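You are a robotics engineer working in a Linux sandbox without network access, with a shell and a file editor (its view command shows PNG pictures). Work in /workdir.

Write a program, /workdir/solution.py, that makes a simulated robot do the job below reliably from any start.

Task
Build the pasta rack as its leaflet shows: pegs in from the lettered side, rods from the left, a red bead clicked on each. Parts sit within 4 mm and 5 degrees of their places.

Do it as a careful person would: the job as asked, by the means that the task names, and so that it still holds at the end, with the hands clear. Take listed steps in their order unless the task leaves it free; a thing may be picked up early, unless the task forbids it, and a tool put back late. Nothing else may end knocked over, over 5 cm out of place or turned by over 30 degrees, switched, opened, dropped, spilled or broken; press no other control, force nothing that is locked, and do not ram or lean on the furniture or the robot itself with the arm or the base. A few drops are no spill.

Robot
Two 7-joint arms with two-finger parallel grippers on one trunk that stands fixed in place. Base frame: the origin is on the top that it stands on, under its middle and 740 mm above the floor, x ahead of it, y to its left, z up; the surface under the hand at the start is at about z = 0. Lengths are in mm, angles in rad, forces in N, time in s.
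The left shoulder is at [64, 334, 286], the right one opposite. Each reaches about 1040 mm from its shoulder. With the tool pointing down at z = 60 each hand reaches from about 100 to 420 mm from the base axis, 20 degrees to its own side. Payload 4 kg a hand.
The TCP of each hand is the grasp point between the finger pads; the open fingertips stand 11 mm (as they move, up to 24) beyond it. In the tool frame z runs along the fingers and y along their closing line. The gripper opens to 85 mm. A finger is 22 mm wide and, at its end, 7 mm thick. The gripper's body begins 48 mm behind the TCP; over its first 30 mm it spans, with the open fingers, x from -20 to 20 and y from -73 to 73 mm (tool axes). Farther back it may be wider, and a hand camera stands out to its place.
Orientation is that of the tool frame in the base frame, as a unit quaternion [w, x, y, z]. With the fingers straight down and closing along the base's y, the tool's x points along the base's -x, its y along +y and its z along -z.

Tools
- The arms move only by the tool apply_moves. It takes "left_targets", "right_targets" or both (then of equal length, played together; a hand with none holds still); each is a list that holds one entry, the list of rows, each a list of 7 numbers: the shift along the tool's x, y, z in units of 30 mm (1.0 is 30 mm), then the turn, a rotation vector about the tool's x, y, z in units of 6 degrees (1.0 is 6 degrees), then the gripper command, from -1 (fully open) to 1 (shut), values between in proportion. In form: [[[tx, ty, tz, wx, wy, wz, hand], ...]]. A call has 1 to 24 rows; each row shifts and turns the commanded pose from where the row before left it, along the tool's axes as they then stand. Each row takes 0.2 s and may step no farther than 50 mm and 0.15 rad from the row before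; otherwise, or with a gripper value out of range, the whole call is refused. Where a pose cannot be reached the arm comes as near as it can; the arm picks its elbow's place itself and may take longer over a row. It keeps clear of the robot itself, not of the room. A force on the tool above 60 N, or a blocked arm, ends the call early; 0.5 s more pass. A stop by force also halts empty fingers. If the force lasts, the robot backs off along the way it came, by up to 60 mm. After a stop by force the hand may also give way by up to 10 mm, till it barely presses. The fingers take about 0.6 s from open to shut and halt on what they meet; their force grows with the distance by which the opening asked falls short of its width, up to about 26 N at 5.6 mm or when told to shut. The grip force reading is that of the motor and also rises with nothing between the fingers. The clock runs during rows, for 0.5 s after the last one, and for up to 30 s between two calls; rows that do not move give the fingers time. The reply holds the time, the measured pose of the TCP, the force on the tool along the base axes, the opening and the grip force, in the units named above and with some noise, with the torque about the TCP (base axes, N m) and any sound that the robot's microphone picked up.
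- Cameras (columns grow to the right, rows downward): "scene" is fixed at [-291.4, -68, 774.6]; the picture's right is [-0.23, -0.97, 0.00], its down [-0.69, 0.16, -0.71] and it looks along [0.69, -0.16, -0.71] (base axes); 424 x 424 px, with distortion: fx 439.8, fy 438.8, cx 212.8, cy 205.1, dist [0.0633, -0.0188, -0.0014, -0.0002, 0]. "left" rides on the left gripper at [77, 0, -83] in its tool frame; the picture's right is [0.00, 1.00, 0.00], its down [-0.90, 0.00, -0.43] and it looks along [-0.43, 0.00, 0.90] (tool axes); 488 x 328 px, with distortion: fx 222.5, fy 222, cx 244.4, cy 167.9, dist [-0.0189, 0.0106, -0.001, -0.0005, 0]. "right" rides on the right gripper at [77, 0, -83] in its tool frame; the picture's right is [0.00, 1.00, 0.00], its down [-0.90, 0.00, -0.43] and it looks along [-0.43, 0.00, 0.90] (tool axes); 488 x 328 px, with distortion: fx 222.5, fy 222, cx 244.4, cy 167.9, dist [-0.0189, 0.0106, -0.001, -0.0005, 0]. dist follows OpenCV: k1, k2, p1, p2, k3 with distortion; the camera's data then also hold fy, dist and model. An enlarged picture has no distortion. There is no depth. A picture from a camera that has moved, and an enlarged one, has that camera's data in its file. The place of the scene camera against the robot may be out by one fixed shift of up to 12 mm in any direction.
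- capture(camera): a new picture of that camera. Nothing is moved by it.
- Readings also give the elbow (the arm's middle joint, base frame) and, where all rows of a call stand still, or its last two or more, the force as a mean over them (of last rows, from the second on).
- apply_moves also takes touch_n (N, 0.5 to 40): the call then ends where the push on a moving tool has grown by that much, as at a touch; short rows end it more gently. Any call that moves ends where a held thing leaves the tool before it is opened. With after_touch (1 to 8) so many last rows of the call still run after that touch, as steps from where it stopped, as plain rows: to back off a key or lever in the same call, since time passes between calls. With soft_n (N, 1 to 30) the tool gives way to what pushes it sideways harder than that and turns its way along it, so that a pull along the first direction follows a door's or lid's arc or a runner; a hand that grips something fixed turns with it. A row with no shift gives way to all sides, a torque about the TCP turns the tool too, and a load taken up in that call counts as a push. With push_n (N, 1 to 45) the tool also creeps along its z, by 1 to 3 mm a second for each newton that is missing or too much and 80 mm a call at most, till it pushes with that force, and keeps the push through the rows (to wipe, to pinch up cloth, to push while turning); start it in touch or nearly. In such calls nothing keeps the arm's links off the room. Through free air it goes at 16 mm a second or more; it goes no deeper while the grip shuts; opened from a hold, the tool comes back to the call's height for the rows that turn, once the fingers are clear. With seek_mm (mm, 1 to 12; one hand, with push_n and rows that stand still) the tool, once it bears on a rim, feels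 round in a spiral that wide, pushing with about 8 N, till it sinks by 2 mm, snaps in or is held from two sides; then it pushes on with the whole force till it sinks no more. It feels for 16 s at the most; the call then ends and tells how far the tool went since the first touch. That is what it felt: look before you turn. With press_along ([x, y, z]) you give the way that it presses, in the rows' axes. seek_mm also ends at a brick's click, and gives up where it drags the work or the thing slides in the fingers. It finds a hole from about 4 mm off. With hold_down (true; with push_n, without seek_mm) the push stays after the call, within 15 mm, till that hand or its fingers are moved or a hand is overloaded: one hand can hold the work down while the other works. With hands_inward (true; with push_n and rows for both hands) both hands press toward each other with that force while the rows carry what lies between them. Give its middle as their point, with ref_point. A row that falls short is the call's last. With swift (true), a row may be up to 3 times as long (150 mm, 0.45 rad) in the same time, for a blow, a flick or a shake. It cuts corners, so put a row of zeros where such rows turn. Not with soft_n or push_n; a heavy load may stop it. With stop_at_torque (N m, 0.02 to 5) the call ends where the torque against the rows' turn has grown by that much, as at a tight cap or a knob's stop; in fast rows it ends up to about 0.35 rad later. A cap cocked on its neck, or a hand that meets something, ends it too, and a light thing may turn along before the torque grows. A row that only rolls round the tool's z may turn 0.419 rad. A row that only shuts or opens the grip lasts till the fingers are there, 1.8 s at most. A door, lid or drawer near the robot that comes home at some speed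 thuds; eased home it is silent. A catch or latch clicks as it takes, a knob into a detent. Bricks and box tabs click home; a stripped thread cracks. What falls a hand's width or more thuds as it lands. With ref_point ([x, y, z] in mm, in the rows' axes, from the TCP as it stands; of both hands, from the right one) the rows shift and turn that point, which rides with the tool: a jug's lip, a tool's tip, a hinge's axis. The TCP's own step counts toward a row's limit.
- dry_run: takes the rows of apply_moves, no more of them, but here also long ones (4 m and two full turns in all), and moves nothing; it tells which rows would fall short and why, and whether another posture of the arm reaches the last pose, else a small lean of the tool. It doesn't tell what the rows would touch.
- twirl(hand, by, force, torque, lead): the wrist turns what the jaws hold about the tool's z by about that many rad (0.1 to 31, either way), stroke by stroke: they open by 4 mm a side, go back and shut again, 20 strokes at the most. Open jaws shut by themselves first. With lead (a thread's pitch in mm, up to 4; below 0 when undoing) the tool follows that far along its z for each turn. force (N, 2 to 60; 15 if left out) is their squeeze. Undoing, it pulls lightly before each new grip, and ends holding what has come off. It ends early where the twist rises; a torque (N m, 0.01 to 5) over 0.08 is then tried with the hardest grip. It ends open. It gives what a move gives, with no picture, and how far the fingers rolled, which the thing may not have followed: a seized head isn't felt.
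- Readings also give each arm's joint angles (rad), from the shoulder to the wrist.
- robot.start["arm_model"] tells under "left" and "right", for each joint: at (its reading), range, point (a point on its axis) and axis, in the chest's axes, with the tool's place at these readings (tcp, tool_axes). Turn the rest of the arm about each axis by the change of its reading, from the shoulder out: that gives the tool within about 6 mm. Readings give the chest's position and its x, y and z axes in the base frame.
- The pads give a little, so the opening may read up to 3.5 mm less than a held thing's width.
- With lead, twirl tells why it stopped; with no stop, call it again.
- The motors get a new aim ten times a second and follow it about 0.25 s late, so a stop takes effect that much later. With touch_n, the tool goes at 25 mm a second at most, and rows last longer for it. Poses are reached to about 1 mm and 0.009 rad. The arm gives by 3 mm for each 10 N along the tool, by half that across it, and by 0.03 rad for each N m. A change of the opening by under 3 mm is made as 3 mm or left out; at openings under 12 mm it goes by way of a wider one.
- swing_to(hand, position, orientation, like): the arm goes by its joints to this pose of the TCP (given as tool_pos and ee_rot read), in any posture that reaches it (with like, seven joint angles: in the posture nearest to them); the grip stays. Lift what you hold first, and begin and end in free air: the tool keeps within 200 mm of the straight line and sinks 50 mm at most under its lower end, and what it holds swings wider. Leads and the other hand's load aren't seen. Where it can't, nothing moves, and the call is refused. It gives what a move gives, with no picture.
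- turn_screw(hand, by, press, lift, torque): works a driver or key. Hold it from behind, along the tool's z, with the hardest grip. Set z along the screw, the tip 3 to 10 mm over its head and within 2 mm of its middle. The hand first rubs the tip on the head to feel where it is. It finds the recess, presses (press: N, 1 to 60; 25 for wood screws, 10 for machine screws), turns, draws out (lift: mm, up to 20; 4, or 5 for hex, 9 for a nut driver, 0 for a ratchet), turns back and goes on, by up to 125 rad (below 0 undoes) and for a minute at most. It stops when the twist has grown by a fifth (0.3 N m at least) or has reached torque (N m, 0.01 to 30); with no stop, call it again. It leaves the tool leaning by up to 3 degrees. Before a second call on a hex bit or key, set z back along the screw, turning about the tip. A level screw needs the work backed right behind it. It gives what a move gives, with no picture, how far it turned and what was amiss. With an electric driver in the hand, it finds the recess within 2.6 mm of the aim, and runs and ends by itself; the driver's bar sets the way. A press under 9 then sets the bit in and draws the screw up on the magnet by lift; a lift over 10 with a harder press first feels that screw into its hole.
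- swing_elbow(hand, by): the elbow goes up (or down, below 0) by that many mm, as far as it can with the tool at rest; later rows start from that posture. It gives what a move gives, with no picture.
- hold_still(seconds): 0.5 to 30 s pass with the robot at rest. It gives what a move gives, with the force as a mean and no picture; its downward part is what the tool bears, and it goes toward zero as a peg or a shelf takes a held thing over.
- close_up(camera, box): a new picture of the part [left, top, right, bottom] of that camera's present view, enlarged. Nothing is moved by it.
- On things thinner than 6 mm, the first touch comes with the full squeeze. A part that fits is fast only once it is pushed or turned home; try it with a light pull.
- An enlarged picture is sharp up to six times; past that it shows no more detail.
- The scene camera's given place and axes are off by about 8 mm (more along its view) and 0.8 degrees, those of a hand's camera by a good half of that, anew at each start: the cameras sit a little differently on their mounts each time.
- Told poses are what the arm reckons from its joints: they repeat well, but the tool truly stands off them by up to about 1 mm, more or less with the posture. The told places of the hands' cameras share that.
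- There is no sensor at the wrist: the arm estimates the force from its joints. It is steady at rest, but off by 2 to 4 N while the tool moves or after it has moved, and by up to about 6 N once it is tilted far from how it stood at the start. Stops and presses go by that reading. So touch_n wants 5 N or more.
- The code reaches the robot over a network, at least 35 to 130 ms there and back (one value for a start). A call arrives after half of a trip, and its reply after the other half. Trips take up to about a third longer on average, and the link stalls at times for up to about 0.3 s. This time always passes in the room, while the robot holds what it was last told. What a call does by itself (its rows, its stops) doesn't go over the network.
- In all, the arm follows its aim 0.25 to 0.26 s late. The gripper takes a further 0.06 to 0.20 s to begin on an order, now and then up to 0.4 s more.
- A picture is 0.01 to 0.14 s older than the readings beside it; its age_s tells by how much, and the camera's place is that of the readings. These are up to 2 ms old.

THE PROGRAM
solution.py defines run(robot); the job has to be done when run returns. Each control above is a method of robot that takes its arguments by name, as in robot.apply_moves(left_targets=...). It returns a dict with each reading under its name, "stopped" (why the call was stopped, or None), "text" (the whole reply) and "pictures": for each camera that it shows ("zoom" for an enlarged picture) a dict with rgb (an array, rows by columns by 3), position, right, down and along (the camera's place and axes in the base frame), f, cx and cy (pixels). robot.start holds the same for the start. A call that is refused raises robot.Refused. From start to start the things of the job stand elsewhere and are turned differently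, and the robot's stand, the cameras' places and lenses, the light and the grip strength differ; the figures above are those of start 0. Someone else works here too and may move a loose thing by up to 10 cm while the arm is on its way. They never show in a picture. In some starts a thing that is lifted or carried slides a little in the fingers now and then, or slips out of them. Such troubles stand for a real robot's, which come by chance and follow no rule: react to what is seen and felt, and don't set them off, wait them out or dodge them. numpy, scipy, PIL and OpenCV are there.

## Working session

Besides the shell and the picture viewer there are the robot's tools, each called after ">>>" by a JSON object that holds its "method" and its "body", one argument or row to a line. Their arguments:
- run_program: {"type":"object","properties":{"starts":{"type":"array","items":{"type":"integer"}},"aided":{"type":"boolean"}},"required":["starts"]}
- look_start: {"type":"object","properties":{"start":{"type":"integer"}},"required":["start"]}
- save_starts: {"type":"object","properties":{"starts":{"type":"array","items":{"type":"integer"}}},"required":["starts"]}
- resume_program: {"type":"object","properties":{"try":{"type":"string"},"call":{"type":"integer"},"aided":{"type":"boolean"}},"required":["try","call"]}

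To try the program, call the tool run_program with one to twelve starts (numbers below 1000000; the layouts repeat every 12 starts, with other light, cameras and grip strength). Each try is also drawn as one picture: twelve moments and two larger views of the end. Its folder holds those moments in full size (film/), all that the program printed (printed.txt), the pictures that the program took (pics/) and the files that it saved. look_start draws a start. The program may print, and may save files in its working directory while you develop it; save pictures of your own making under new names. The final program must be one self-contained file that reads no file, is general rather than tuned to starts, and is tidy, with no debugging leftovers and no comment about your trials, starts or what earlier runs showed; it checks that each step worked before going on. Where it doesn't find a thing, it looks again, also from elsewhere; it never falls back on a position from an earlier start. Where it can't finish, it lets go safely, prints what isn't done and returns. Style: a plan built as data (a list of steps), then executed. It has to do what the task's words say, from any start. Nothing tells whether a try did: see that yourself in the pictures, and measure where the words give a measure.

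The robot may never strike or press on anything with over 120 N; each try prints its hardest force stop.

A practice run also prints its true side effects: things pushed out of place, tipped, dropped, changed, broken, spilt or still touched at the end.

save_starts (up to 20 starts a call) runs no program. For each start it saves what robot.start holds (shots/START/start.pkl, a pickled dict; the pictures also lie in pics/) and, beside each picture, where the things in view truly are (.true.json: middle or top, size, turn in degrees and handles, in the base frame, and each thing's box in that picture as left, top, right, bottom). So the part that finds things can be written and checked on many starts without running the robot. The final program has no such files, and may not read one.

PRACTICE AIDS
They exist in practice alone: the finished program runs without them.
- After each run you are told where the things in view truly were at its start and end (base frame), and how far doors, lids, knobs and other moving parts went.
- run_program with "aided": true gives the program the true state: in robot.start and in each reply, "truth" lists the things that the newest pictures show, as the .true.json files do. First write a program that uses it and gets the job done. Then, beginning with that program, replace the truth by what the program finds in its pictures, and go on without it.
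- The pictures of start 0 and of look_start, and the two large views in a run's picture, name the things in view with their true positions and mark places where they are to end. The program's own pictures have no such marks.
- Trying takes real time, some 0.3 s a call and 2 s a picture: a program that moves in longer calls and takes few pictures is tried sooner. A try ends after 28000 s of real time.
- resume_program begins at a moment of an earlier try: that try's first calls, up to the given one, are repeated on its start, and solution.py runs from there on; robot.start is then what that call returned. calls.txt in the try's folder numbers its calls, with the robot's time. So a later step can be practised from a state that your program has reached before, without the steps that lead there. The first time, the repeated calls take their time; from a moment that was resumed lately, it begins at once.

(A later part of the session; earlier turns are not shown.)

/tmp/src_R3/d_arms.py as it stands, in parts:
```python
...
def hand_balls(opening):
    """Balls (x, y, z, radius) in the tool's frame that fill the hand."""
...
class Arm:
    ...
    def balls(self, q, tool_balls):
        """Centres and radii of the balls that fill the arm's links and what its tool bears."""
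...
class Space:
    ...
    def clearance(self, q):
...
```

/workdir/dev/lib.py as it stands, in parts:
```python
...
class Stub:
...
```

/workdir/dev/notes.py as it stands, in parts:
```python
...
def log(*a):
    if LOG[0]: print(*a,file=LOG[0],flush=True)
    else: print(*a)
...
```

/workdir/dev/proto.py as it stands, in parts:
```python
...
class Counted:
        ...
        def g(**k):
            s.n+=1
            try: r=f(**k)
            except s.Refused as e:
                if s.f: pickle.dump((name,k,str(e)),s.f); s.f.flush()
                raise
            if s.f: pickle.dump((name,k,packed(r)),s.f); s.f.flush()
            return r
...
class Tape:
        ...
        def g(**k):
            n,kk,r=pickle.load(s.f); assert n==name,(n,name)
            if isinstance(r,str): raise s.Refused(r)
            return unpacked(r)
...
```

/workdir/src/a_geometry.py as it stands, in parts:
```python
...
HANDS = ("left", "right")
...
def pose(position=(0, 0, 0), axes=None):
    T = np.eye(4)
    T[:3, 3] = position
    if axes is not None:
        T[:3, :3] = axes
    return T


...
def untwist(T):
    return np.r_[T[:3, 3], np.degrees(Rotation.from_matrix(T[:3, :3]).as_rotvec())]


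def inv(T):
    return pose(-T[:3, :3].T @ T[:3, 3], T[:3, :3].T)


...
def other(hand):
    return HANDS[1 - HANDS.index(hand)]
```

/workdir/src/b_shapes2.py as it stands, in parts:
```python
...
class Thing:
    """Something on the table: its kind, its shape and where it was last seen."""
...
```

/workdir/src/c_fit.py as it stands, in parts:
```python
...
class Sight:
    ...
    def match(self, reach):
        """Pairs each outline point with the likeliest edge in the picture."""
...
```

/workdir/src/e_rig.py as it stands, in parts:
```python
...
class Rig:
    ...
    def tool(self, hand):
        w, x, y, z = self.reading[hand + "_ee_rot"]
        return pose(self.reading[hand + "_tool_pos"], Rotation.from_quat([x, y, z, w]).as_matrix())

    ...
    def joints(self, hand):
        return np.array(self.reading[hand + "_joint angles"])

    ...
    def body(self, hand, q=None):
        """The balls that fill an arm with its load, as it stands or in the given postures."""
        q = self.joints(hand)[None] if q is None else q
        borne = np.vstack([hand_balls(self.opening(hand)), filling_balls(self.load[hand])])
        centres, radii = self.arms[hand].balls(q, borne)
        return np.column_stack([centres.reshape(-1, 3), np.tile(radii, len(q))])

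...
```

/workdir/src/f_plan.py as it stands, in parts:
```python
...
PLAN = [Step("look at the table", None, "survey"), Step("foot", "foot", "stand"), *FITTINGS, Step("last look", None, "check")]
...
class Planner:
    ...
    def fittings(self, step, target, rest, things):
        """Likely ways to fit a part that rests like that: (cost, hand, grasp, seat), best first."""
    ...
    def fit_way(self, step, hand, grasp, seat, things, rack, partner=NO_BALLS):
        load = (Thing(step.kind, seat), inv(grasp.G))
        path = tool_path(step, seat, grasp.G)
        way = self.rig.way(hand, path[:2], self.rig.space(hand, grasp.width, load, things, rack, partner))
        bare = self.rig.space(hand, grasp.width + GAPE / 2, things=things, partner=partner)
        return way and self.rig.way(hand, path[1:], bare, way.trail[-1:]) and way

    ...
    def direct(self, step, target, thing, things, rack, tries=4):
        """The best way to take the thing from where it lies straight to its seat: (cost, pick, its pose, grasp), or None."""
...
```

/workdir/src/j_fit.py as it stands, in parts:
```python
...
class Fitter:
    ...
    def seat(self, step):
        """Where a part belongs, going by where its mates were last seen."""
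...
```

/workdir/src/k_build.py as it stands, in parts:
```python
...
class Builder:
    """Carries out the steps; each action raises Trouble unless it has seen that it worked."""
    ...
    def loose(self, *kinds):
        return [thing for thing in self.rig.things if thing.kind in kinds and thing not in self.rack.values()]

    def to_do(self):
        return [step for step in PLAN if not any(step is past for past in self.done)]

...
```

```bash
cd /workdir && cat > dev/lg.sh <<'EOF'
#!/bin/bash
# lg.sh run [from-call] [to-call]
awk -v a=${2:-0} -v b=${3:-99999} '{ if (match($0,/^#[0-9]+/)) n=substr($0,2,RLENGTH-1)+0; if (n>=a && n<=b) print }' /workdir/runs/$1/log.txt | grep -v " site \|^  [+-]\|^    \|calibrated\|orient\|=====" | sed 's/array//g; s/np.float64//g; s/stopped in row \([0-9]*\) ([a-z ]*): the force on the tool changed by as much as was asked[^|]*/TOUCH\1 /; s/  */ /g; s/| None | \[\]//' | cut -c1-${W:-170}
EOF
chmod +x dev/lg.sh; dev/lg.sh 035_start7 | grep -v "measure\|held\|grip \|lifted\|pushed\|other\|press" | head -150
```

```text
#0 STEP look at the table survey 0.0
#81 STEP foot stand 201.2
#81 move ('foot', 'right', 0, ([259., 318., 27.]), ([330., 300., 27.]))
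#95 put t=254.8 pos [330. 184.9 44. ] F [-0.1 -0.5 -5.4] open 41.9 44.5 
#98 STEP left post sink 258.8
#98 fetch left post ('right', 47, ([ 17., 0., 139.]), ([557., 19., 9.]))
#121 sink 0.0 t=302.8 pos [330.9 399.6 158.7] F [ 2. -1.6 3.3] open 30.1 44.6 
#124 seated left post (True, ([-0.01, 0.12, -0.54, 0.06, 0.08, 0.09]), ([-0.01, 0.12, -0.54, 0.06, 0.08, 0.09]))
#124 STEP right post sink 306.1
#124 fetch right post ('right', 47, ([ 17., -0., 139.]), ([360., -10., 9.]))
#142 sink -0.2 t=337.6 pos [328.9 168.2 157.7] F [ 0.7 -0.1 5.3] open 30.1 44.4 
#145 seated right post (True, ([-0. , 0.17, -0.46, 0.09, 0.13, 0.23]), ([-0. , 0.17, -0.46, 0.09, 0.13, 0.23]))
#145 STEP left peg thread 340.6
#145 fetch left peg ('left', 15, ([ 10., -17., -19.]), ([ 259., -131., 8.]))
#163 refused left [-0.28 0.23 -1.3 2.08 -0.27 1.06 0.79] -> [-0.23 0.83 -1.36 1.58 -1.25 1.73 0.21] [122.8 55.6 255.3] [204.66 44.94 682.1 ]
#165 astray left [ 2.88 -0.71 1.92 1.63 1.79 -1.89 -2.89] -> [-0.23 0.83 -1.36 1.58 -1.25 1.73 0.21] [204.9 44.3 682. ] [204.66 44.94 682.1 ]
#176 TROUBLE the peg can't be made out in the fingers
#180 refused left [-1.1 0.81 -0.03 2.12 -0.05 1.13 1.25] -> [-0.83 -0.15 -0.23 1.31 -0.57 1.19 0.79] [135.9 432. 81.4] [507.65 431.16 645.4 ]
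#185 put t=446.8 pos [ 310. -154.2 86.8] F [ 2.7 -1.1 1.1] open 15.7 44.4 | TOUCH6 | []
#188 TROUBLE the peg has not stayed where it was put
#195 gone bar (([252.15, 22.79, 21.5 ]), Fit(support=(0.04750213349630883), weakest=(0.08771115344993632), count=97))
#207 seated left post (True, ([-0.18, 0.13, 0. , 0.19, -0.12, 0.19]), ([-0.18, 0.13, 0. , 0.19, -0.12, 0.19]))
#208 seated right post (True, ([ 0.19, 0.19, -0. , -0.11, 0.01, 1.16]), ([ 0.19, 0.19, -0. , -0.11, 0.01, 1.16]))
#208 STEP left peg thread 487.9
#208 fetch left peg ('left', 15, ([ 10., -17., -19.]), ([ 192., -196., 8.]))
#209 TROUBLE no place to rest the right arm
#216 gone peg (([ 275.13, -339.44, 8. ]), Fit(support=(0.9942732859469032), weakest=(0.996028061448492), count=11))
#218 seated left post (True, ([-0.2 , 0.14, 0. , 0.21, -0.13, 0.19]), ([-0.2 , 0.14, 0. , 0.21, -0.13, 0.19]))
#219 seated right post (True, ([ 0.19, 0.18, -0. , -0.12, 0.02, 1.28]), ([ 0.19, 0.18, -0. , -0.12, 0.02, 1.28]))
#219 STEP left peg thread 498.6
#219 fetch left peg ('left', 15, ([ 10., -17., -19.]), ([ 192., -196., 8.]))
#220 TROUBLE no place to rest the right arm
#228 seated left post (True, ([-0.2 , 0.13, 0. , 0.2 , -0.13, 0.17]), ([-0.2 , 0.13, 0. , 0.2 , -0.13, 0.17]))
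#229 seated right post (True, ([ 0.18, 0.17, -0. , -0.11, 0.02, 1.23]), ([ 0.18, 0.17, -0. , -0.11, 0.02, 1.23]))
#229 STEP left peg thread 508.3
#229 fetch left peg ('left', 15, ([ 10., -17., -19.]), ([ 192., -196., 8.]))
#230 TROUBLE no place to rest the right arm
#238 seated left post (True, ([-0.2 , 0.14, 0. , 0.21, -0.13, 0.18]), ([-0.2 , 0.14, 0. , 0.21, -0.13, 0.18]))
#239 seated right post (True, ([ 0.18, 0.17, -0. , -0.12, 0.02, 1.3 ]), ([ 0.18, 0.17, -0. , -0.12, 0.02, 1.3 ]))
#239 STEP left peg thread 518.6
#239 fetch left peg ('left', 15, ([ 10., -17., -19.]), ([ 192., -197., 8.]))
#266 inside [12. 11.2 42.8]
#268 inside [53.2 53.37 0.63]
#271 seated left peg (True, ([-1.73, 1.12, -0.36, -0.11, 0.24, -0. ]), ([-1.73, 1.12, -0.36, -0.11, 0.24, -0. ]))
#271 STEP right peg thread 573.1
#271 fetch right peg ('left', 15, ([ 15., 13., -19.]), ([ 258., -214., 8.]))
#298 inside [12. 11.62 42.38]
#300 inside [53.62 53.83 0.17]
#303 seated right peg (True, ([-1.35, -0.92, -0.44, 0.02, 0.07, 0. ]), ([-1.35, -0.92, -0.44, 0.02, 0.07, 0. ]))
#303 STEP left cross bar sink 618.9
#303 fetch left cross bar ('left', 0, ([ 0., 30., 39.]), ([303., -18., 22.]))
#317 astray left [ 0.2 -0.02 0.27 1.78 0.11 1.2 -0.32] -> [-0.07 -0.01 0.02 1.77 0.1 1.2 -0.31] [416.8 387.6 343. ] [416.58 387.33 343.09]
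#318 astray left [ 0.08 0.01 0.38 1.8 -0.01 1.33 0.3 ] -> [-0.27 0.02 0.02 1.8 -0. 1.33 0.29] [361.5 417.3 321.9] [361.03 416.44 321.55]
#326 sink 0.6 t=655.5 pos [362. 415.9 272.1] F [2.4 0.6 1.2] open 28.1 44.4 | TOUCH9 | []
#329 seated left cross bar (True, ([-0.34, -0.31, 0.01, -0.08, 0.09, 0.11]), ([-0.73, -0.36, -0.1 , -0.09, -0. , 0.08]))
#329 STEP right cross bar sink 658.5
#329 fetch right cross bar ('left', 0, ([ 0., 30., 39.]), ([ 224., -288., 22.]))
#354 sink 0.4 t=698.5 pos [359.2 184.5 272. ] F [ 2.7 -0.6 0.7] open 28.1 45.2 | TOUCH9 | []
#357 seated right cross bar (True, ([ 0.52, 0.54, 0.03, -0.14, 0.05, -0.03]), ([-0.07, 0.68, -0.08, -0.09, 0. , 0.39]))
#357 STEP rod 1 thread 700.9
#357 fetch rod 1 ('left', 47, ([ 14., 5., 115.]), ([356., 677., 18.]))
#377 inside [ 12. 11.57 110.43]
#379 inside [53.57 53.28 68.72]
#381 inside [95.28 96.25 25.75]
#383 inside [122. 121.34 0.66]
#391 seated rod 1 (True, ([-5.12, 1.37, 1.23, 0.38, 1.99, -0. ]), ([-5.93, 1.75, 0.41, 0.54, 2.12, 0. ]))
#391 STEP rod 1 feed 754.9
#407 inside [12. 9.03 27.28]
#409 inside [36.31 34.22 0.23]
#414 seated rod 1 (True, ([-0.92, 2.18, -2.21, 0.26, -0.07, 0.01]), ([-1.4 , 2.15, -3.03, 0.12, 0.31, 0.01]))
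#414 STEP rod 2 thread 785.2
#414 fetch rod 2 ('left', 47, ([ 14., 5., 115.]), ([172., 681., 18.]))
#432 inside [ 12. 12.14 109.86]
#434 inside [54.14 54.39 67.61]
#436 inside [96.39 96.05 25.95]
#438 inside [122. 121.81 0.19]
#445 seated rod 2 (True, ([-1.78, -1.49, 1.85, -0.58, 0.87, 0. ]), ([-3.22, 0.14, 2.65, -0.42, 1.2 , 0. ]))
#445 STEP rod 2 feed 830.3
#460 inside [12. 8.76 28.61]
#462 inside [37.38 37.07 -0.19]
#467 seated rod 2 (True, ([-1.29, 3.48, -3.83, 0.7 , 0.4 , -0.13]), ([-1.9 , 4.7 , -3.06, 0.54, 0.56, -0.13]))
#467 STEP rod 3 thread 859.7
#467 fetch rod 3 ('left', 47, ([ 14., 5., 115.]), ([218., 680., 18.]))
#486 inside [ 12. 10.35 111.65]
#488 inside [52.35 50.77 71.23]
#490 inside [92.77 92.44 29.56]
#492 inside [122. 121.73 0.27]
#499 seated rod 3 (True, ([-3.79, 2.05, -1.9 , 0.48, 1.52, -0. ]), ([-4.6 , 1.8 , 1.63, 0.34, 1.65, -0. ]))
#499 STEP rod 3 feed 904.7
#514 inside [12. 10.31 32.19]
#516 inside [42.51 40.24 -0.14]
#521 seated rod 3 (True, ([-0.49, 1.4 , -3.49, 0.15, -0.43, 0.03]), ([-0.96, 1.52, 0.04, 0.15, -0.23, 0.03]))
#521 STEP rod 4 thread 934.0
#521 fetch rod 4 ('left', 47, ([ 14., 5., 115.]), ([310., 678., 18.]))
#542 inside [ 12. 11.52 110.48]
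#544 inside [53.52 53.45 68.55]
#546 inside [95.45 95.45 26.55]
#548 inside [122. 122.11 -0.11]
#555 seated rod 4 (True, ([-4.47, 1.17, 0.84, 0.52, 1.79, -0. ]), ([-6.62, 1.31, 1.13, 0.52, 2.31, -0. ]))
#555 STEP rod 4 feed 982.2
#567 inside [12. 12.21 27.34]
#569 inside [39.55 39.07 -0.01]
#574 seated rod 4 (True, ([ 1.07, -2.32, 0. , -0.31, -0.55, -0.08]), ([ 0.26, -2.19, 0.24, -0.29, -0.54, -0.08]))
#574 STEP rod 5 thread 1009.7
#574 fetch rod 5 ('left', 47, ([ 14., 5., 115.]), ([264., 679., 18.]))
#595 inside [ 12. 11.22 110.78]
#597 inside [53.22 53.71 68.29]
#599 inside [95.71 96.69 25.31]
#601 inside [122. 122.15 -0.15]
#606 seated rod 5 (True, ([-4.78, 1.15, 1.18, 0.62, 1.9 , 0. ]), ([-4.97, 1.61, 2.51, 0.68, 1.81, 0. ]))
#606 STEP rod 5 feed 1052.6
#618 inside [12. 11.67 30.18]
#620 inside [41.85 42.62 -0.46]
#626 seated rod 5 (True, ([-0.32, -0.48, -0.16, -0.05, -0.11, -0. ]), ([-0.73, -0.19, 1.17, -0.03, -0.06, -0. ]))
#626 STEP bead 1 click 1080.4
#626 fetch bead 1 ('right', 27, ([ 1., -7., 29.]), ([122., 186., 10.]))
#649 backed t=1122.6 pos [243.6 464.9 262.7] F [ 3.9 -1.8 -2.8] open 0.0 34.6 
#654 set 2.7 of 12.9 t=1127.7 pos [250.4 136.6 264.6] F [ 2.5 -3.9 -1.3] open 22.0 45.1 
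#659 eased 2.0 t=1132.8 pos [249.9 137.3 264.5] F [ 1.3 0.6 -2.1] open 22.0 44.8 
#663 seated bead 1 (True, ([-0.93, 0.09, 0.22, 0. , 0. , -0. ]), ([-1.44, -1.05, 2.32, 1.06, -0.03, -0. ]))
#663 STEP bead 2 click 1136.9
#663 move ('bead', 'right', 0, ([175., 103., 10.]), ([285., 0., 10.]))
#678 put t=1168.8 pos [285.5 -0.4 26.3] F [-0.4 -0.7 2. ] open 21.6 44.5 
#681 move ('bead', 'right', 0, ([52., 86., 10.]), ([ 60., 135., 10.]))
#695 put t=1201.4 pos [ 59.5 135.5 26.2] F [0. 0.2 1.5] open 22.0 45.0 
#698 move ('bead', 'right', 0, ([ 60., 136., 10.]), ([ 60., 135., 10.]))
#712 put t=1230.0 pos [ 60. 135.2 26.8] F [-0.4 -0.5 1.7] open 22.0 44.7 
#715 move ('bead', 'right', 0, ([ 60., 136., 10.]), ([ 60., 135., 10.]))
#728 put t=1255.6 pos [ 59.6 135.4 26.4] F [-0.5 -0.5 3. ] open 22.0 44.7 
#731 TROUBLE no bead can be brought to its seat
#738 seated left post (True, ([ 0. , 0.03, 0. , 0.05, 0.16, -0.3 ]), ([ 0. , 0.03, 0. , 0.05, 0.16, -0.3 ]))
#739 seated right post (True, ([-0.06, 0.09, 0. , 0.13, -0.19, 0.07]), ([-0.06, 0.09, 0. , 0.13, -0.19, 0.07]))
#740 seated left peg (True, ([-2.14, 1.48, -0.47, -0.05, -0.02, -0. ]), ([-2.14, 1.48, -0.47, -0.05, -0.02, -0. ]))
#741 seated right peg (True, ([-2.1 , 1.81, -0.29, -0.11, 0.16, 0. ]), ([-2.1 , 1.81, -0.29, -0.11, 0.16, 0. ]))
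#745 seated left cross bar (True, ([ 1.24, 0.12, -0.1 , -0.1 , -0.28, 1.39]), ([ 1.84, -0.05, -0.1 , -0.05, -0.12, 1.09]))
#746 seated right cross bar (True, ([ 1.28, 0.16, -0.19, -0.12, -0.31, 0.32]), ([ 0.53, -0.24, -0.19, 0.01, -0.5 , 0.38]))
#747 seated rod 1 (True, ([-0.28, -0.44, -0.51, 0.03, -0.03, 0. ]), ([-0.33, -0.17, 2.93, 0.02, -0.09, 0. ]))
#748 seated rod 2 (True, ([-2.15, -1.76, -0.72, -0.01, -0.07, -0. ]), ([-2.24, -1.48, 1.89, -0.02, -0.12, -0. ]))
#749 seated rod 3 (True, ([-0.8 , -0.41, -2.23, 0.03, -0.1 , 0. ]), ([-0.93, -0.12, -0.46, 0.02, -0.15, 0. ]))
#750 seated rod 4 (True, ([-1.56, -1.39, -3.2 , 0.06, -0.01, -0. ]), ([-1.73, -1.09, -2.26, 0.05, -0.04, -0. ]))
#751 seated rod 5 (True, ([-1.06, -1.2 , -1.22, 0.02, -0.08, 0. ]), ([-1.27, -0.9 , -1.11, 0.01, -0.1 , 0. ]))
#752 seated bead 1 (True, ([ 0.18, -0. , 0.01, -0. , -0.01, 0. ]), ([-0.17, 0.34, 0.86, -0.02, -0.08, 0. ]))
#752 STEP bead 2 click 1281.8
#752 fetch bead 2 ('right', 15, ([ 1., -4., 29.]), ([288., -1., 10.]))
#777 backed t=1323.0 pos [286.6 463.9 262.5] F [ 4.2 -0.2 -3.2] open 0.0 35.5 
#783 set 2.5 of 13.1 t=1329.0 pos [289.6 133.8 263.7] F [ 1.2 -3.5 -2.7] open 21.6 44.5 
#788 eased 1.4 t=1334.2 pos [289.5 134.9 264.2] F [ 3.4 0. -3.2] open 21.6 45.2 
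#792 seated bead 2 (True, ([-1.43, 0.21, 0.17, 0.01, -0.13, -0. ]), ([-1.47, -0.05, 2.12, -0.08, -0.01, -0. ]))
#792 STEP bead 3 click 1338.3
#792 fetch bead 3 ('right', 15, ([ 2., -4., 29.]), ([ 60., 136., 10.]))
```

```bash
cd /workdir && dev/lg.sh 035_start3 0 200 | head -60; python3 - <<'EOF'
import cv2,glob,numpy as np
fs=sorted(glob.glob('runs/035_start10/ov_18[0-7]*'))+sorted(glob.glob('runs/035_start10/ov_117*'))
ims=[cv2.resize(cv2.imread(f),(650,437)) for f in fs]; print(fs)
while len(ims)%2: ims.append(ims[0]*0)
cv2.imwrite('/tmp/m.png',np.vstack([np.hstack(ims[i:i+2]) for i in range(0,len(ims),2)]))
EOF
```

```text
#0 STEP look at the table survey 0.0
#71 astray right [-0.11 -1. -1.35 1.01 0.2 -0.57 1.68] -> [-0.39 -1.36 -0.42 1.03 0.13 -0.67 0.61] [-596.9 131.9 791. ] [-597.04 132.42 791.08]
#74 refused right [ 1.28 -0.12 -0.35 0.77 -1.53 -1.1 1.13] -> [ 1.93 -0.23 -1.23 1.14 -0.69 -1.29 1.02] [ 290.8 -98.7 1081.3] [-133.54 -331.84 1119.32]
#76 refused right [ 1.58 -0.18 -0.8 0.95 -1.12 -1.19 1.08] -> [ 1.93 -0.23 -1.23 1.14 -0.69 -1.29 1.02] [ 42.7 -103.8 1111.6] [-133.54 -331.84 1119.32]
#81 refused right [ 2.35 0.91 -0. 0.87 -2.24 -1.55 1.11] -> [ 2.3 0.95 0.42 1.09 -2.6 -1.6 1.07] [-198. 271.4 291. ] [ -4.14 203.17 234.71]
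#83 refused right [ 2.29 0.93 0.13 0.97 -2.37 -1.6 1.07] -> [ 2.3 0.95 0.42 1.09 -2.6 -1.6 1.07] [-97.5 246.5 254.7] [ -4.14 203.17 234.71]
#84 refused right [ 2.29 0.93 0.13 0.97 -2.37 -1.6 1.07] -> [ 2.31 0.94 0.32 1.03 -2.51 -1.59 1.08] [-97.5 246.5 254.7] [-49.56 227.24 242.77]
#84 peer the right arm refused a swing: it found no way there; nothing moved t=171.2 pos [-97.5 246.5 254.7] F [-0.2 -0.8 1.5] open 85.1 0.1 
#106 STEP foot stand 247.1
#106 move ('foot', 'right', 0, ([286., 206., 27.]), ([330., 150., 27.]))
#111 measure foot sup 0.91 0.85 n 347 [ 0.19 -0.95 0. 0. 0. -0.18] WIDE
#114 grip t=291.2 pos [177. 168.8 44.1] F [ 2.1 -0.6 0.6] open 42.0 33.3 
#116 TROUBLE a part slipped out of the fingers
#127 STEP foot stand 314.6
#127 move ('foot', 'left', 0, ([286., 205., 27.]), ([330., 150., 27.]))
#131 measure foot sup 0.77 0.56 n 352 [ 0.41 0.81 0. 0. 0. -0.1 ] 
#134 grip t=328.4 pos [394.5 243. 44.8] F [ 0.9 -0.7 1.7] open 42.0 33.7 
#136 lifted t=331.9 pos [393.8 244.4 114.1] F [ 0.1 -1.3 -6.4] open 42.0 34.1 
#137 held foot sup 0.99 0.98 n 178 [-0.33 -0.24 1.02 0.4 -0.15 -0.18] 
#142 put t=343.3 pos [328.8 35.9 44.8] F [ 1.5 -1.4 -4.9] open 42.0 33.8 
#145 measure foot sup 0.93 0.84 n 341 [ 0.11 0.68 0. 0. 0. -0.27] 
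#157 STEP left post sink 369.0
#157 fetch left post ('right', 47, ([ 17., 0., 139.]), ([ 543., -147., 9.]))
#165 measure post sup 1.00 1.00 n 160 [-0.4 -0.74 0. 0. 0. 0.08] 
#168 grip t=392.1 pos [ 550.1 -169.5 26. ] F [ 1.5 -1.5 -1.6] open 30.0 33.6 
#170 lifted t=394.6 pos [ 550.2 -169.5 96.3] F [ 1.2 -0.9 -1.4] open 30.0 34.4 
#171 held post sup 1.00 1.00 n 84 [-0.04 0.29 0.2 -0.03 -0.01 0.03] 
#176 measure foot sup 0.80 0.57 n 113 [ 0.11 -0.27 0. 0. 0. -0.15] 
#176 held post sup 0.97 0.93 n 52 [-0.04 0.27 -0.1 -0.16 -0.02 0.14] 
#178 sink 0.8 t=409.5 pos [329. 248.6 159.2] F [ 1. -2.2 5.9] open 30.0 34.1 
#181 measure post sup 0.95 0.94 n 116 [ 0.04 -0.14 -0. 0.13 0.34 -0.05] 
#181 seated left post (True, ([ 0.04, -0.14, -0. , 0.13, 0.34, -0.05]), ([ 0.04, -0.14, -0. , 0.13, 0.34, -0.05]))
#181 STEP right post sink 412.9
#181 fetch right post ('right', 38, ([ 18., 0., 172.]), ([ 450., -241., 9.]))
#187 measure post sup 1.00 1.00 n 176 [-0.51 0.67 0. 0. 0. -0.09] 
#190 grip t=430.4 pos [ 448. -296.8 28.2] F [ 1.3 -0.3 2. ] open 30.0 33.7 
#192 lifted t=432.8 pos [ 446.8 -296.5 97.3] F [ 2. -1.7 0.2] open 30.0 33.5 
#193 held post sup 0.99 0.95 n 165 [ 0.17 0.64 -0.27 0.2 0.07 0.28] 
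#199 measure foot sup 0.94 0.77 n 68 [ 0.39 -0.11 0. 0. 0. 0.19] 
#200 held post sup 0.96 0.55 n 282 [-3.32 0.6 2.75 0.03 -0.39 0.1 ] WIDE
['runs/035_start10/ov_180_held_peg.png', 'runs/035_start10/ov_185_measure_foot.png', 'runs/035_start10/ov_187_measure_foot.png', 'runs/035_start10/ov_117_measure_foot.png']
```

View /tmp/m.png

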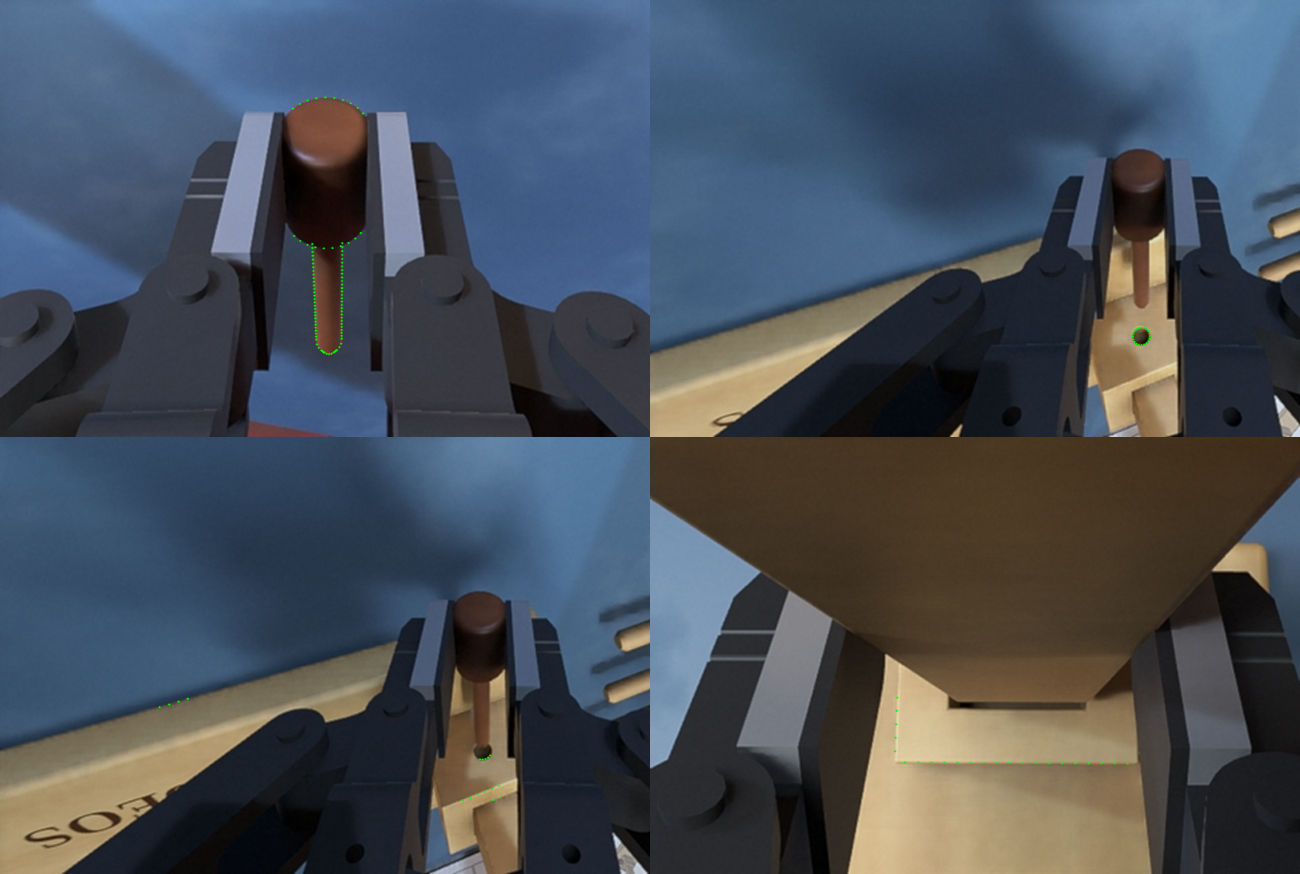

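```bash
cd /workdir && cat >> dev/lib.py <<'EOF'
def load_ck(run,n):
    d='/workdir/runs/'+run
    st=pickle.load(open('%s/ck/%04d.pkl'%(d,n),'rb')); b=Builder(Stub(pickle.load(open(d+'/start.pkl','rb')))); rig=b.rig
    rig.things=[Thing(k,T) for k,T in st['things']]; b.rack.update({n:rig.things[i] for n,i in st['rack'].items()}); b.done=[PLAN[i] for i in st['done']]
    b.place=st['place']
    for k in 'walls edges aim bias asked reading random'.split(): setattr(rig,k,st[k])
    for h,(m,doubt) in st['mounts'].items(): rig.mounts[h].d[:]=m; rig.mounts[h].doubt[:]=doubt
    return b
EOF
cat > /tmp/t1.py <<'EOF'
exec(open('/workdir/dev/lib.py').read())
b=load_ck('035_start7',208); rig=b.rig; step=b.to_do()[0]; print(step.name,[rig.joints(h) for h in HANDS],[rig.tool(h)[:3,3] for h in HANDS])
target=b.fitter.seat(step); rack=list(b.rack.values())
found=[(*w,p) for p in b.loose('peg') for w in [b.planner.direct(step,target,p,rig.things,rack)] if w]
_,way,T,grasp,part=min(found,key=lambda e:e[0]); print(way.hand,way.trail[0],way.poses[0][:3,3])
hand=other(way.hand); avoid=rig.body(way.hand,way.trail[::2]); self=rig
arm, now, partner = self.arms[hand], self.joints(hand), self.body(other(hand))
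choices = np.array([(a, b * sign, 0 if sign > 0 else np.sign(now[2]) * 2.8, c, now[4] / 2, d, now[6])
                    for a in np.linspace(-2.8, 2.8, 15) for b in (-0.3, 0, 0.3, 0.6) for sign in (1, -1)
                    for c in (0.9, 1.5) for d in (1.2, -1.2)])
space = self.space(hand, load=self.load[hand], partner=partner)
print(len(choices),(space.clearance(choices) > 29).sum())
choices = choices[(space.clearance(choices) > 29) & (arm.tool(choices)[:, 2, 3] > 400)]
wide = self.space(hand, load=self.load[hand], things=[], partner=np.vstack([partner, avoid + (0, 0, 0, 30)]))
print(len(choices),np.sort(wide.clearance(choices))[::-1][:20], space.clearance(now[None]))
for a in rig.arms.values(): print(a.shoulder,a.low,a.high)
print(rig.walls)
EOF
export OMP_NUM_THREADS=1; python3 /tmp/t1.py
```

```text
left peg [array([ 0.09,  0.26,  0.02,  1.91, -0.03,  1.2 , -0.05]), array([ 0.27,  0.79,  0.  ,  1.42, -0.51,  1.53, -0.61])] [array([356.9, 299.9, 215.1]), array([408.1, -77.5, 170. ])]
left [ 1.27  0.78 -0.5   1.52  0.72  1.05  1.11] [ 143.5  -194.22  106.1 ]
480 111
89 [-16.24 -16.24 -17.56 -17.56 -18.83 -18.83 -18.83 -18.83 -19.14 -19.14 -19.68 -19.68 -19.68 -19.68 -20.95 -20.95 -20.95 -20.97 -20.97 -20.97] [30.]
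[ 60.23 329.88 286.  ] [-3.05 -2.2  -3.05  0.03 -3.05 -2.04 -3.05] [3.05 2.2  3.05 2.53 3.05 2.04 3.05]
[  59.97 -330.12  286.  ] [-3.05 -2.2  -3.05  0.03 -3.05 -2.04 -3.05] [3.05 2.2  3.05 2.53 3.05 2.04 3.05]
[(array([-0., -1.,  0.]), np.float64(462.2405855682525)), (array([1., 0., 0.]), np.float64(691.0)), (array([0., 1., 0.]), np.float64(1039.0))]
```

```bash
cd /workdir && cat > /tmp/t2.py <<'EOF'
exec(open('/workdir/dev/lib.py').read())
import collections
for n in map(int,sys.argv[2:]):
    b=load_ck(sys.argv[1],n); rig=b.rig; step=b.to_do()[0]; P=b.planner; print(step.name)
    target=b.fitter.seat(step); rack=list(b.rack.values()); print(untwist(inv(b.rack['foot'].T@step.seat)@target))
    part=b.loose(step.kind)[0]; things=[t for t in rig.things if t is not part]
    f=P.fittings(step,target,part.T,things); print(len(f),collections.Counter((h,g.tilt) for _,h,g,_ in f))
    ok=[(round(c,2),h,g.tilt,round(w.cost,2)) for c,h,g,s in f for w in [P.fit_way(step,h,g,s,things,rack)] if w]; print(len(ok),ok[:10])
    for nme,t in b.rack.items(): print(nme,untwist(inv(b.rack['foot'].T@b.fitter.seats.get(nme,pose()))@t.T))
EOF
export OMP_NUM_THREADS=1; python3 /tmp/t2.py 035_start7 663 752; dev/lg.sh 035_start7 792 | grep -v "measure\|held\|grip \|lifted\|pushed\|other\|press\|seated [lr]" | head -50;  dev/lg.sh 035_start7 160 196
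```

```text
bead 2
[-0.36 -1.14  1.89  1.06 -0.01 -0.  ]
0 Counter()
0 []
foot [0. 0. 0. 0. 0. 0.]
left post [-0.05 -0.07 -0.11 -0.   -0.09 -0.04]
right post [-0.42  0.33 -0.11  0.05 -0.04  0.41]
left peg [-1.73  1.12 -0.36 -0.11  0.24 -0.  ]
right peg [-1.35 -0.92 -0.44  0.02  0.07  0.  ]
left cross bar [ 0.38 -3.38 -0.31  0.06  0.15  0.97]
right cross bar [ 1.67  0.77 -0.23  0.18  0.03  0.27]
rod 1 [-1.16  3.26  3.05  0.77  0.22  0.  ]
rod 2 [-1.9   4.7  -3.06  0.54  0.56 -0.13]
rod 3 [-0.96  1.52  0.04  0.15 -0.23  0.03]
rod 4 [ 0.26 -2.19  0.24 -0.29 -0.54 -0.08]
rod 5 [-0.73 -0.19  1.17 -0.03 -0.06 -0.  ]
bead 1 [-1.44 -1.05  2.32  1.06 -0.03 -0.  ]
bead 2
[-0.34  0.34  0.55 -0.01 -0.06  0.  ]
132 Counter({('right', 15): 28, ('right', 27): 28, ('right', 47): 28, ('right', 38): 24, ('right', 55): 24})
132 [(np.float64(1.89), 'right', 15, np.float64(3.6)), (np.float64(1.89), 'right', 15, np.float64(3.58)), (np.float64(1.89), 'right', 15, np.float64(3.58)), (np.float64(1.89), 'right', 15, np.float64(3.6)), (np.float64(1.92), 'right', 15, np.float64(3.58)), (np.float64(1.92), 'right', 15, np.float64(3.58)), (np.float64(1.92), 'right', 15, np.float64(3.58)), (np.float64(1.92), 'right', 15, np.float64(3.58)), (np.float64(1.96), 'right', 27, np.float64(2.81)), (np.float64(1.96), 'right', 27, np.float64(2.68))]
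foot [0. 0. 0. 0. 0. 0.]
left post [ 0.    0.03  0.    0.05  0.16 -0.3 ]
right post [-0.06  0.09  0.    0.13 -0.19  0.07]
left peg [-2.14  1.48 -0.47 -0.05 -0.02 -0.  ]
right peg [-2.1   1.81 -0.29 -0.11  0.16  0.  ]
left cross bar [ 1.84 -0.05 -0.1  -0.05 -0.12  1.09]
right cross bar [ 0.53 -0.24 -0.19  0.01 -0.5   0.38]
rod 1 [-0.33 -0.17  2.93  0.02 -0.09  0.  ]
rod 2 [-2.24 -1.48  1.89 -0.02 -0.12 -0.  ]
rod 3 [-0.93 -0.12 -0.46  0.02 -0.15  0.  ]
rod 4 [-1.73 -1.09 -2.26  0.05 -0.04 -0.  ]
rod 5 [-1.27 -0.9  -1.11  0.01 -0.1   0.  ]
bead 1 [-0.17  0.34  0.86 -0.02 -0.08  0.  ]
#792 seated bead 2 (True, ([-1.43, 0.21, 0.17, 0.01, -0.13, -0. ]), ([-1.47, -0.05, 2.12, -0.08, -0.01, -0. ]))
#792 STEP bead 3 click 1338.3
#792 fetch bead 3 ('right', 15, ([ 2., -4., 29.]), ([ 60., 136., 10.]))
#820 backed t=1394.3 pos [330.4 465. 262.5] F [ 4.1 0. -2.4] open 0.0 34.9 
#825 set 2.9 of 14.5 t=1400.0 pos [332.2 136.1 265.1] F [ 2. -4. -2.4] open 22.0 44.5 
#831 eased 2.4 t=1406.2 pos [332. 136.7 265.1] F [ 2.1 -0.3 -4.6] open 22.0 44.7 
#835 seated bead 3 (True, ([-1.77, 1.42, 1.31, -0.01, -0.18, -0. ]), ([-1.39, 1.48, 2.07, -0.21, 0.08, -0. ]))
#835 STEP bead 4 click 1409.8
#835 move ('bead', 'left', 0, ([ 94., -141., 10.]), ([ 105., -180., 10.]))
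#854 put t=1448.6 pos [ 104.3 -180. 26.4] F [ 2. -0.6 -0.3] open 21.6 45.0 
#857 move ('bead', 'left', 0, ([ 104., -179., 10.]), ([ 105., -135., 10.]))
#871 put t=1475.5 pos [ 105.1 -135.3 26.6] F [ 2.5 -0.7 -0.7] open 21.6 44.9 
#874 move ('bead', 'left', 0, ([ 105., -134., 10.]), ([ 105., -135., 10.]))
#887 put t=1500.1 pos [ 104.9 -135.1 26.2] F [ 2.8 -1. -0.4] open 21.6 44.7 
#890 move ('bead', 'left', 0, ([ 105., -135., 10.]), ([ 105., -135., 10.]))
#903 put t=1525.8 pos [ 105.1 -135.2 27. ] F [ 1.5 -0.2 0.5] open 21.6 45.1 
#906 TROUBLE no bead can be brought to its seat
#931 seated bead 1 (True, ([-0.43, -0.46, 0.71, 0.08, -0.36, 0. ]), ([-0.48, -0.33, 0.28, 0.02, -0.52, 0. ]))
#932 seated bead 2 (True, ([-2.72, 3.05, 0.23, 0.02, -0.07, -0. ]), ([-2.74, 3.19, -0.11, -0.04, -0.23, 0. ]))
#933 seated bead 3 (True, ([-1.4 , 1.55, 1.69, -0.04, -0.15, -0. ]), ([-1.4 , 1.69, 1.45, -0.1 , -0.32, -0. ]))
#933 STEP bead 4 click 1555.8
#933 fetch bead 4 ('right', 27, ([ 7., -3., 29.]), ([ 106., -135., 10.]))
#958 backed t=1606.4 pos [374. 464.4 262.7] F [ 3.8 -0.6 -3.9] open 0.0 33.9 
#963 set 3.5 of 14.1 t=1611.9 pos [376.3 135.4 269.1] F [ 2.6 -4.7 -1.7] open 21.6 44.9 
#967 eased 2.8 t=1616.2 pos [375.6 136.1 268.8] F [ 3.7 -1.7 -0.7] open 21.6 45.1 
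#971 seated bead 4 (True, ([-2.14, 1.13, 0.71, 0.02, -0.03, -0. ]), ([-2.93, 0.71, 1.61, -0.15, -0.19, -0. ]))
#971 STEP bead 5 click 1619.8
#971 fetch bead 5 ('right', 0, ([ 0., 0., 27.]), ([147., 48., 10.]))
#992 backed t=1650.9 pos [418.4 465.2 262.7] F [ 3.4 -1.7 -2.1] open 0.0 33.9 
#999 set 3.7 of 14.8 t=1658.0 pos [415.7 138.1 262.7] F [ 0.7 -4.2 -3.3] open 21.6 45.4 
#1005 eased 2.7 t=1664.3 pos [415.1 139.1 263.1] F [ 2.5 -1.2 -4.8] open 21.6 44.9 
#1009 seated bead 5 (True, ([-0.99, 0.76, 0.39, -0.05, -0.07, -0. ]), ([-1.03, 0.67, 0.58, -0.35, 0.01, -0. ]))
#1009 STEP last look check 1667.9
#1043 seated bead 1 (True, ([-2.44, -0.96, -0.01, 0. , -0.01, 0. ]), ([-2.53, -1.32, 0.49, -0.02, 0. , 0. ]))
#1044 seated bead 2 (True, ([-0.3 , -0.66, -1.8 , 0.17, -0.07, 0. ]), ([-0.33, -1.02, -1.1 , 0.15, -0.08, 0. ]))
#1045 seated bead 3 (True, ([-0.51, 2.28, 0.05, 0.01, -0.04, 0. ]), ([-0.48, 1.92, 0.96, -0.01, -0.06, 0. ]))
#1046 seated bead 4 (True, ([-0.49, 1.45, 0.04, 0. , 0.05, 0. ]), ([-0.42, 1.09, 1.15, -0.02, 0.01, 0. ]))
#1047 seated bead 5 (True, ([-0.74, 0.9 , 0.56, -0.07, -0.03, -0. ]), ([-0.61, 0.55, 1.88, -0.1 , -0.08, -0. ]))
#163 refused left [-0.28 0.23 -1.3 2.08 -0.27 1.06 0.79] -> [-0.23 0.83 -1.36 1.58 -1.25 1.73 0.21] [122.8 55.6 255.3] [204.66 44.94 682.1 ]
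#165 astray left [ 2.88 -0.71 1.92 1.63 1.79 -1.89 -2.89] -> [-0.23 0.83 -1.36 1.58 -1.25 1.73 0.21] [204.9 44.3 682. ] [204.66 44.94 682.1 ]
#173 measure foot sup 0.69 0.47 n 281 [-0.47 -0.85 0. 0. 0. 0.25] 
#175 measure foot sup 0.88 0.60 n 290 [-0.25 1.87 0. 0. 0. -0.01] 
#176 held peg sup 0.29 0.09 n 133 [ 2.18 0.09 -20.9 -0.03 0.07 0.08] WIDE
#176 TROUBLE the peg can't be made out in the fingers
#180 refused left [-1.1 0.81 -0.03 2.12 -0.05 1.13 1.25] -> [-0.83 -0.15 -0.23 1.31 -0.57 1.19 0.79] [135.9 432. 81.4] [507.65 431.16 645.4 ]
#185 put t=446.8 pos [ 310. -154.2 86.8] F [ 2.7 -1.1 1.1] open 15.7 44.4 | TOUCH6 | []
#188 measure peg sup 0.00 0.00 n 163 [0. 0. 0. 0. 0. 0.] 
#188 TROUBLE the peg has not stayed where it was put
#195 gone bar (([252.15, 22.79, 21.5 ]), Fit(support=(0.04750213349630883), weakest=(0.08771115344993632), count=97))
```

```bash
cd /workdir && sed -n 160,188p runs/035_start7/calls.txt | cut -c1-250; grep -h "refused\|astray" runs/03[345]*/log.txt | grep -v peer | sed 's/  */ /g' | cut -c1-150 | head -70
```

```text
160 369.7 s swing_to
161 371.9 s swing_to
162 374.2 s swing_to
163 376.6 s swing_to
164 398.8 s swing_to
165 403.1 s swing_to
166 406.8 s swing_to
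167 410.5 s swing_to
168 414.0 s swing_to
169 417.6 s swing_to
170 419.2 s swing_to
171 420.6 s swing_to
172 420.7 s close_up
173 422.8 s apply_moves
174 422.9 s close_up
175 423.7 s close_up
176 426.3 s apply_moves
177 429.6 s swing_to
178 432.5 s swing_to
179 434.9 s swing_to
180 437.7 s swing_to
181 441.8 s swing_to
182 444.9 s swing_to
183 446.8 s apply_moves
184 447.8 s apply_moves
185 449.8 s apply_moves
186 449.9 s close_up
187 453.5 s swing_to
188 456.2 s swing_to
#110 astray left [ 2.89 -0.36 -0.44 1.13 1.44 1.34 0.93] -> [ 2.04 -0.54 -0.38 1.13 0.54 0.88 1.27] [-129.2 161.8 962. ] [-129.18 161.58 961.31]
#65 astray left [ 0.82 0.01 -0.38 1.49 -1.25 -1.2 0.04] -> [ 1.2 0. 0. 1.5 -1.25 -1.2 0.04] [465.2 38.4 827.1] [466. 38.63 827.75]
#82 refused right [ 2.38 1.03 0.26 1.42 -2.12 -1.37 1.15] -> [ 2.3 0.95 0.42 1.09 -2.6 -1.6 1.07] [-15.8 228.6 178. ] [ -4.07 203.26 234.76]
#84 refused right [ 2.32 0.98 0.3 1.25 -2.33 -1.5 1.09] -> [ 2.3 0.95 0.42 1.09 -2.6 -1.6 1.07] [ 0.3 215.2 210.4] [ -4.07 203.26 234.76]
#85 refused right [ 2.32 0.98 0.3 1.25 -2.33 -1.5 1.09] -> [ 2.32 0.97 0.39 1.17 -2.48 -1.54 1.09] [ 0.3 215.2 210.4] [ 0.54 208.43 222.69]
#87 refused right [ 2.3 0.97 0.29 1.21 -2.37 -1.54 1.07] -> [ 2.3 0.95 0.42 1.09 -2.6 -1.6 1.07] [ 1.6 211.7 215.9] [ -4.07 203.26 234.76]
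#88 refused right [ 2.3 0.97 0.29 1.21 -2.37 -1.54 1.07] -> [ 2.32 0.96 0.4 1.15 -2.51 -1.55 1.08] [ 1.6 211.7 215.9] [ -0.17 206.98 225.71]
#90 refused right [ 2.42 0.69 -0.49 1.09 -2.19 -1.44 0.78] -> [ 1.84 0.14 -0.77 0.9 -2.5 -1.12 1.02] [-386.6 112.6 321.8] [-290.95 122.76 741.68]
#92 refused right [ 2.11 0.42 -0.65 1. -2.34 -1.28 0.9 ] -> [ 1.84 0.14 -0.77 0.9 -2.5 -1.12 1.02] [-351.5 155.8 518.4] [-290.95 122.76 741.68]
#94 refused right [ 1.97 0.28 -0.72 0.94 -2.42 -1.2 0.96] -> [ 1.84 0.14 -0.77 0.9 -2.5 -1.12 1.02] [-321.8 152. 629.9] [-290.95 122.76 741.68]
#96 refused right [ 1.9 0.21 -0.75 0.92 -2.46 -1.16 0.99] -> [ 1.84 0.14 -0.77 0.9 -2.5 -1.12 1.02] [-305.8 140.3 686.7] [-290.95 122.76 741.68]
#103 refused right [ 1.9 0.21 -0.75 0.92 -2.46 -1.16 0.99] -> [ 1.65 0.19 -0.95 1.07 -1.59 -0.84 0.76] [-306. 140.4 686.2] [-220.75 210.34 859.81]
#104 refused right [ 1.9 0.21 -0.75 0.92 -2.46 -1.16 0.99] -> [ 1.77 0.2 -0.85 0.99 -2.02 -1. 0.88] [-306. 140.4 686.2] [-247.1 200.35 767.82]
#106 refused right [ 1.84 0.21 -0.79 0.95 -2.25 -1.08 0.94] -> [ 1.62 0.19 -0.98 1.08 -1.48 -0.79 0.74] [-273.1 177. 724. ] [-220.66 206.19 880.86]
#107 refused right [ 1.84 0.21 -0.79 0.95 -2.25 -1.08 0.94] -> [ 1.73 0.2 -0.89 1.02 -1.86 -0.94 0.83] [-273.1 177. 724. ] [-232.56 209.57 802.72]
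#108 refused right [ 1.84 0.21 -0.79 0.95 -2.25 -1.08 0.94] -> [ 1.78 0.2 -0.85 0.99 -2.05 -1.01 0.88] [-273.1 177. 724. ] [-250. 198.12 762.1 ]
#109 refused right [ 1.84 0.21 -0.79 0.95 -2.25 -1.08 0.94] -> [ 1.81 0.2 -0.82 0.97 -2.15 -1.04 0.91] [-273.1 177. 724. ] [-261.15 188.74 742.53]
#68 astray right [ 2.48 -0.59 0.74 1.42 -0.81 1.77 -0.14] -> [ 2.9 -0.79 0.57 1.41 -0.42 1.52 -0.49] [ -47.2 -207.2 698.3] [ -47.51 -207.04 698.51]
#71 astray right [-0.11 -1. -1.35 1.01 0.2 -0.57 1.68] -> [-0.39 -1.36 -0.42 1.03 0.13 -0.67 0.61] [-596.9 131.9 791. ] [-597.04 132.42 791.08]
#74 refused right [ 1.28 -0.12 -0.35 0.77 -1.53 -1.1 1.13] -> [ 1.93 -0.23 -1.23 1.14 -0.69 -1.29 1.02] [ 290.8 -98.7 1081.3] [-133.54 -331.84 1119.32
#76 refused right [ 1.58 -0.18 -0.8 0.95 -1.12 -1.19 1.08] -> [ 1.93 -0.23 -1.23 1.14 -0.69 -1.29 1.02] [ 42.7 -103.8 1111.6] [-133.54 -331.84 1119.32
#81 refused right [ 2.35 0.91 -0. 0.87 -2.24 -1.55 1.11] -> [ 2.3 0.95 0.42 1.09 -2.6 -1.6 1.07] [-198. 271.4 291. ] [ -4.14 203.17 234.71]
#83 refused right [ 2.29 0.93 0.13 0.97 -2.37 -1.6 1.07] -> [ 2.3 0.95 0.42 1.09 -2.6 -1.6 1.07] [-97.5 246.5 254.7] [ -4.14 203.17 234.71]
#84 refused right [ 2.29 0.93 0.13 0.97 -2.37 -1.6 1.07] -> [ 2.31 0.94 0.32 1.03 -2.51 -1.59 1.08] [-97.5 246.5 254.7] [-49.56 227.24 242.77]
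#163 refused left [-0.28 0.23 -1.3 2.08 -0.27 1.06 0.79] -> [-0.23 0.83 -1.36 1.58 -1.25 1.73 0.21] [122.8 55.6 255.3] [204.66 44.94 682.1 ]
#165 astray left [ 2.88 -0.71 1.92 1.63 1.79 -1.89 -2.89] -> [-0.23 0.83 -1.36 1.58 -1.25 1.73 0.21] [204.9 44.3 682. ] [204.66 44.94 682.1 ]
#180 refused left [-1.1 0.81 -0.03 2.12 -0.05 1.13 1.25] -> [-0.83 -0.15 -0.23 1.31 -0.57 1.19 0.79] [135.9 432. 81.4] [507.65 431.16 645.4 ]
#317 astray left [ 0.2 -0.02 0.27 1.78 0.11 1.2 -0.32] -> [-0.07 -0.01 0.02 1.77 0.1 1.2 -0.31] [416.8 387.6 343. ] [416.58 387.33 343.09]
#318 astray left [ 0.08 0.01 0.38 1.8 -0.01 1.33 0.3 ] -> [-0.27 0.02 0.02 1.8 -0. 1.33 0.29] [361.5 417.3 321.9] [361.03 416.44 321.55]
```

```bash
cd /workdir && cat > /tmp/t3.py <<'EOF'
exec(open('/workdir/dev/lib.py').read())
b=load_ck('035_start7',208); rig=b.rig
b0=load_ck('035_start7',145)
print(b0.rig.joints('right'),b0.rig.tool('right')[:3,3]); print(rig.robot.start['pictures']['scene']['position'])
arm=rig.arms['left']
for q in ([-0.28,0.23,-1.3,2.08,-0.27,1.06,0.79],[-0.23,0.83,-1.36,1.58,-1.25,1.73,0.21],[2.88,-0.71,1.92,1.63,1.79,-1.89,-2.89]):
    q=np.array([q]); c,r=arm.balls(q,hand_balls(16)); print(c[0,[6,12]].round(),arm.tool(q)[0,:3].round(2))
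import json
for f in sorted(glob.glob('runs/035_start7/pics/*.json'))[:400]:
    n=int(f.split('/')[-1][:3]) if f.split('/')[-1][:3].isdigit() else -1
print([f.split('/')[-1] for f in sorted(glob.glob('runs/035_start7/pics/*.png'))][25:60]); print(glob.glob('runs/035_start7/film/*'))
EOF
export OMP_NUM_THREADS=1; python3 /tmp/t3.py
```

```text
[ 0.68  0.45 -0.11  2.05 -1.44  0.47  2.09] [329.  136.9 187.5]
[-844.7 1586.4  691.9]
[[144. 364. 697.]
 [247. 117. 533.]] [[ -0.05  -0.92  -0.4  123.7 ]
 [ -0.97   0.14  -0.2   56.1 ]
 [  0.23   0.38  -0.9  255.21]]
[[356. 410. 575.]
 [464. 118. 529.]] [[  0.32   0.44  -0.84 204.22]
 [ -0.94   0.24  -0.24  45.  ]
 [  0.1    0.86   0.49 681.23]]
[[324. 386. 609.]
 [464. 116. 529.]] [[  0.32   0.44  -0.83 205.12]
 [ -0.94   0.25  -0.23  43.01]
 [  0.1    0.86   0.5  682.56]]
['1004_zoom.png', '1012_zoom.png', '1015_zoom.png', '1017_zoom.png', '101_zoom.png', '1027_zoom.png', '1032_zoom.png', '1038_zoom.png', '1042_zoom.png', '1046_zoom.png', '1049_zoom.png', '1051_zoom.png', '1066_zoom.png', '1067_zoom.png', '1068_zoom.png', '1069_zoom.png', '1070_zoom.png', '1075_zoom.png', '1079_zoom.png', '107_zoom.png', '1083_zoom.png', '1084_zoom.png', '1085_zoom.png', '1086_zoom.png', '1090_zoom.png', '1091_zoom.png', '1092_zoom.png', '1095_zoom.png', '1096_zoom.png', '1097_zoom.png', '1100_zoom.png', '1101_zoom.png', '1102_zoom.png', '1103_zoom.png', '1104_zoom.png']
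['runs/035_start7/film/03_171s.png', 'runs/035_start7/film/04_277s.png', 'runs/035_start7/film/11_1715s.png', 'runs/035_start7/film/05_399s.png', 'runs/035_start7/film/08_1091s.png', 'runs/035_start7/film/10_1493s.png', 'runs/035_start7/film/00_0s.png', 'runs/035_start7/film/06_612s.png', 'runs/035_start7/film/01_38s.png', 'runs/035_start7/film/02_93s.png', 'runs/035_start7/film/09_1276s.png', 'runs/035_start7/film/07_841s.png']
```

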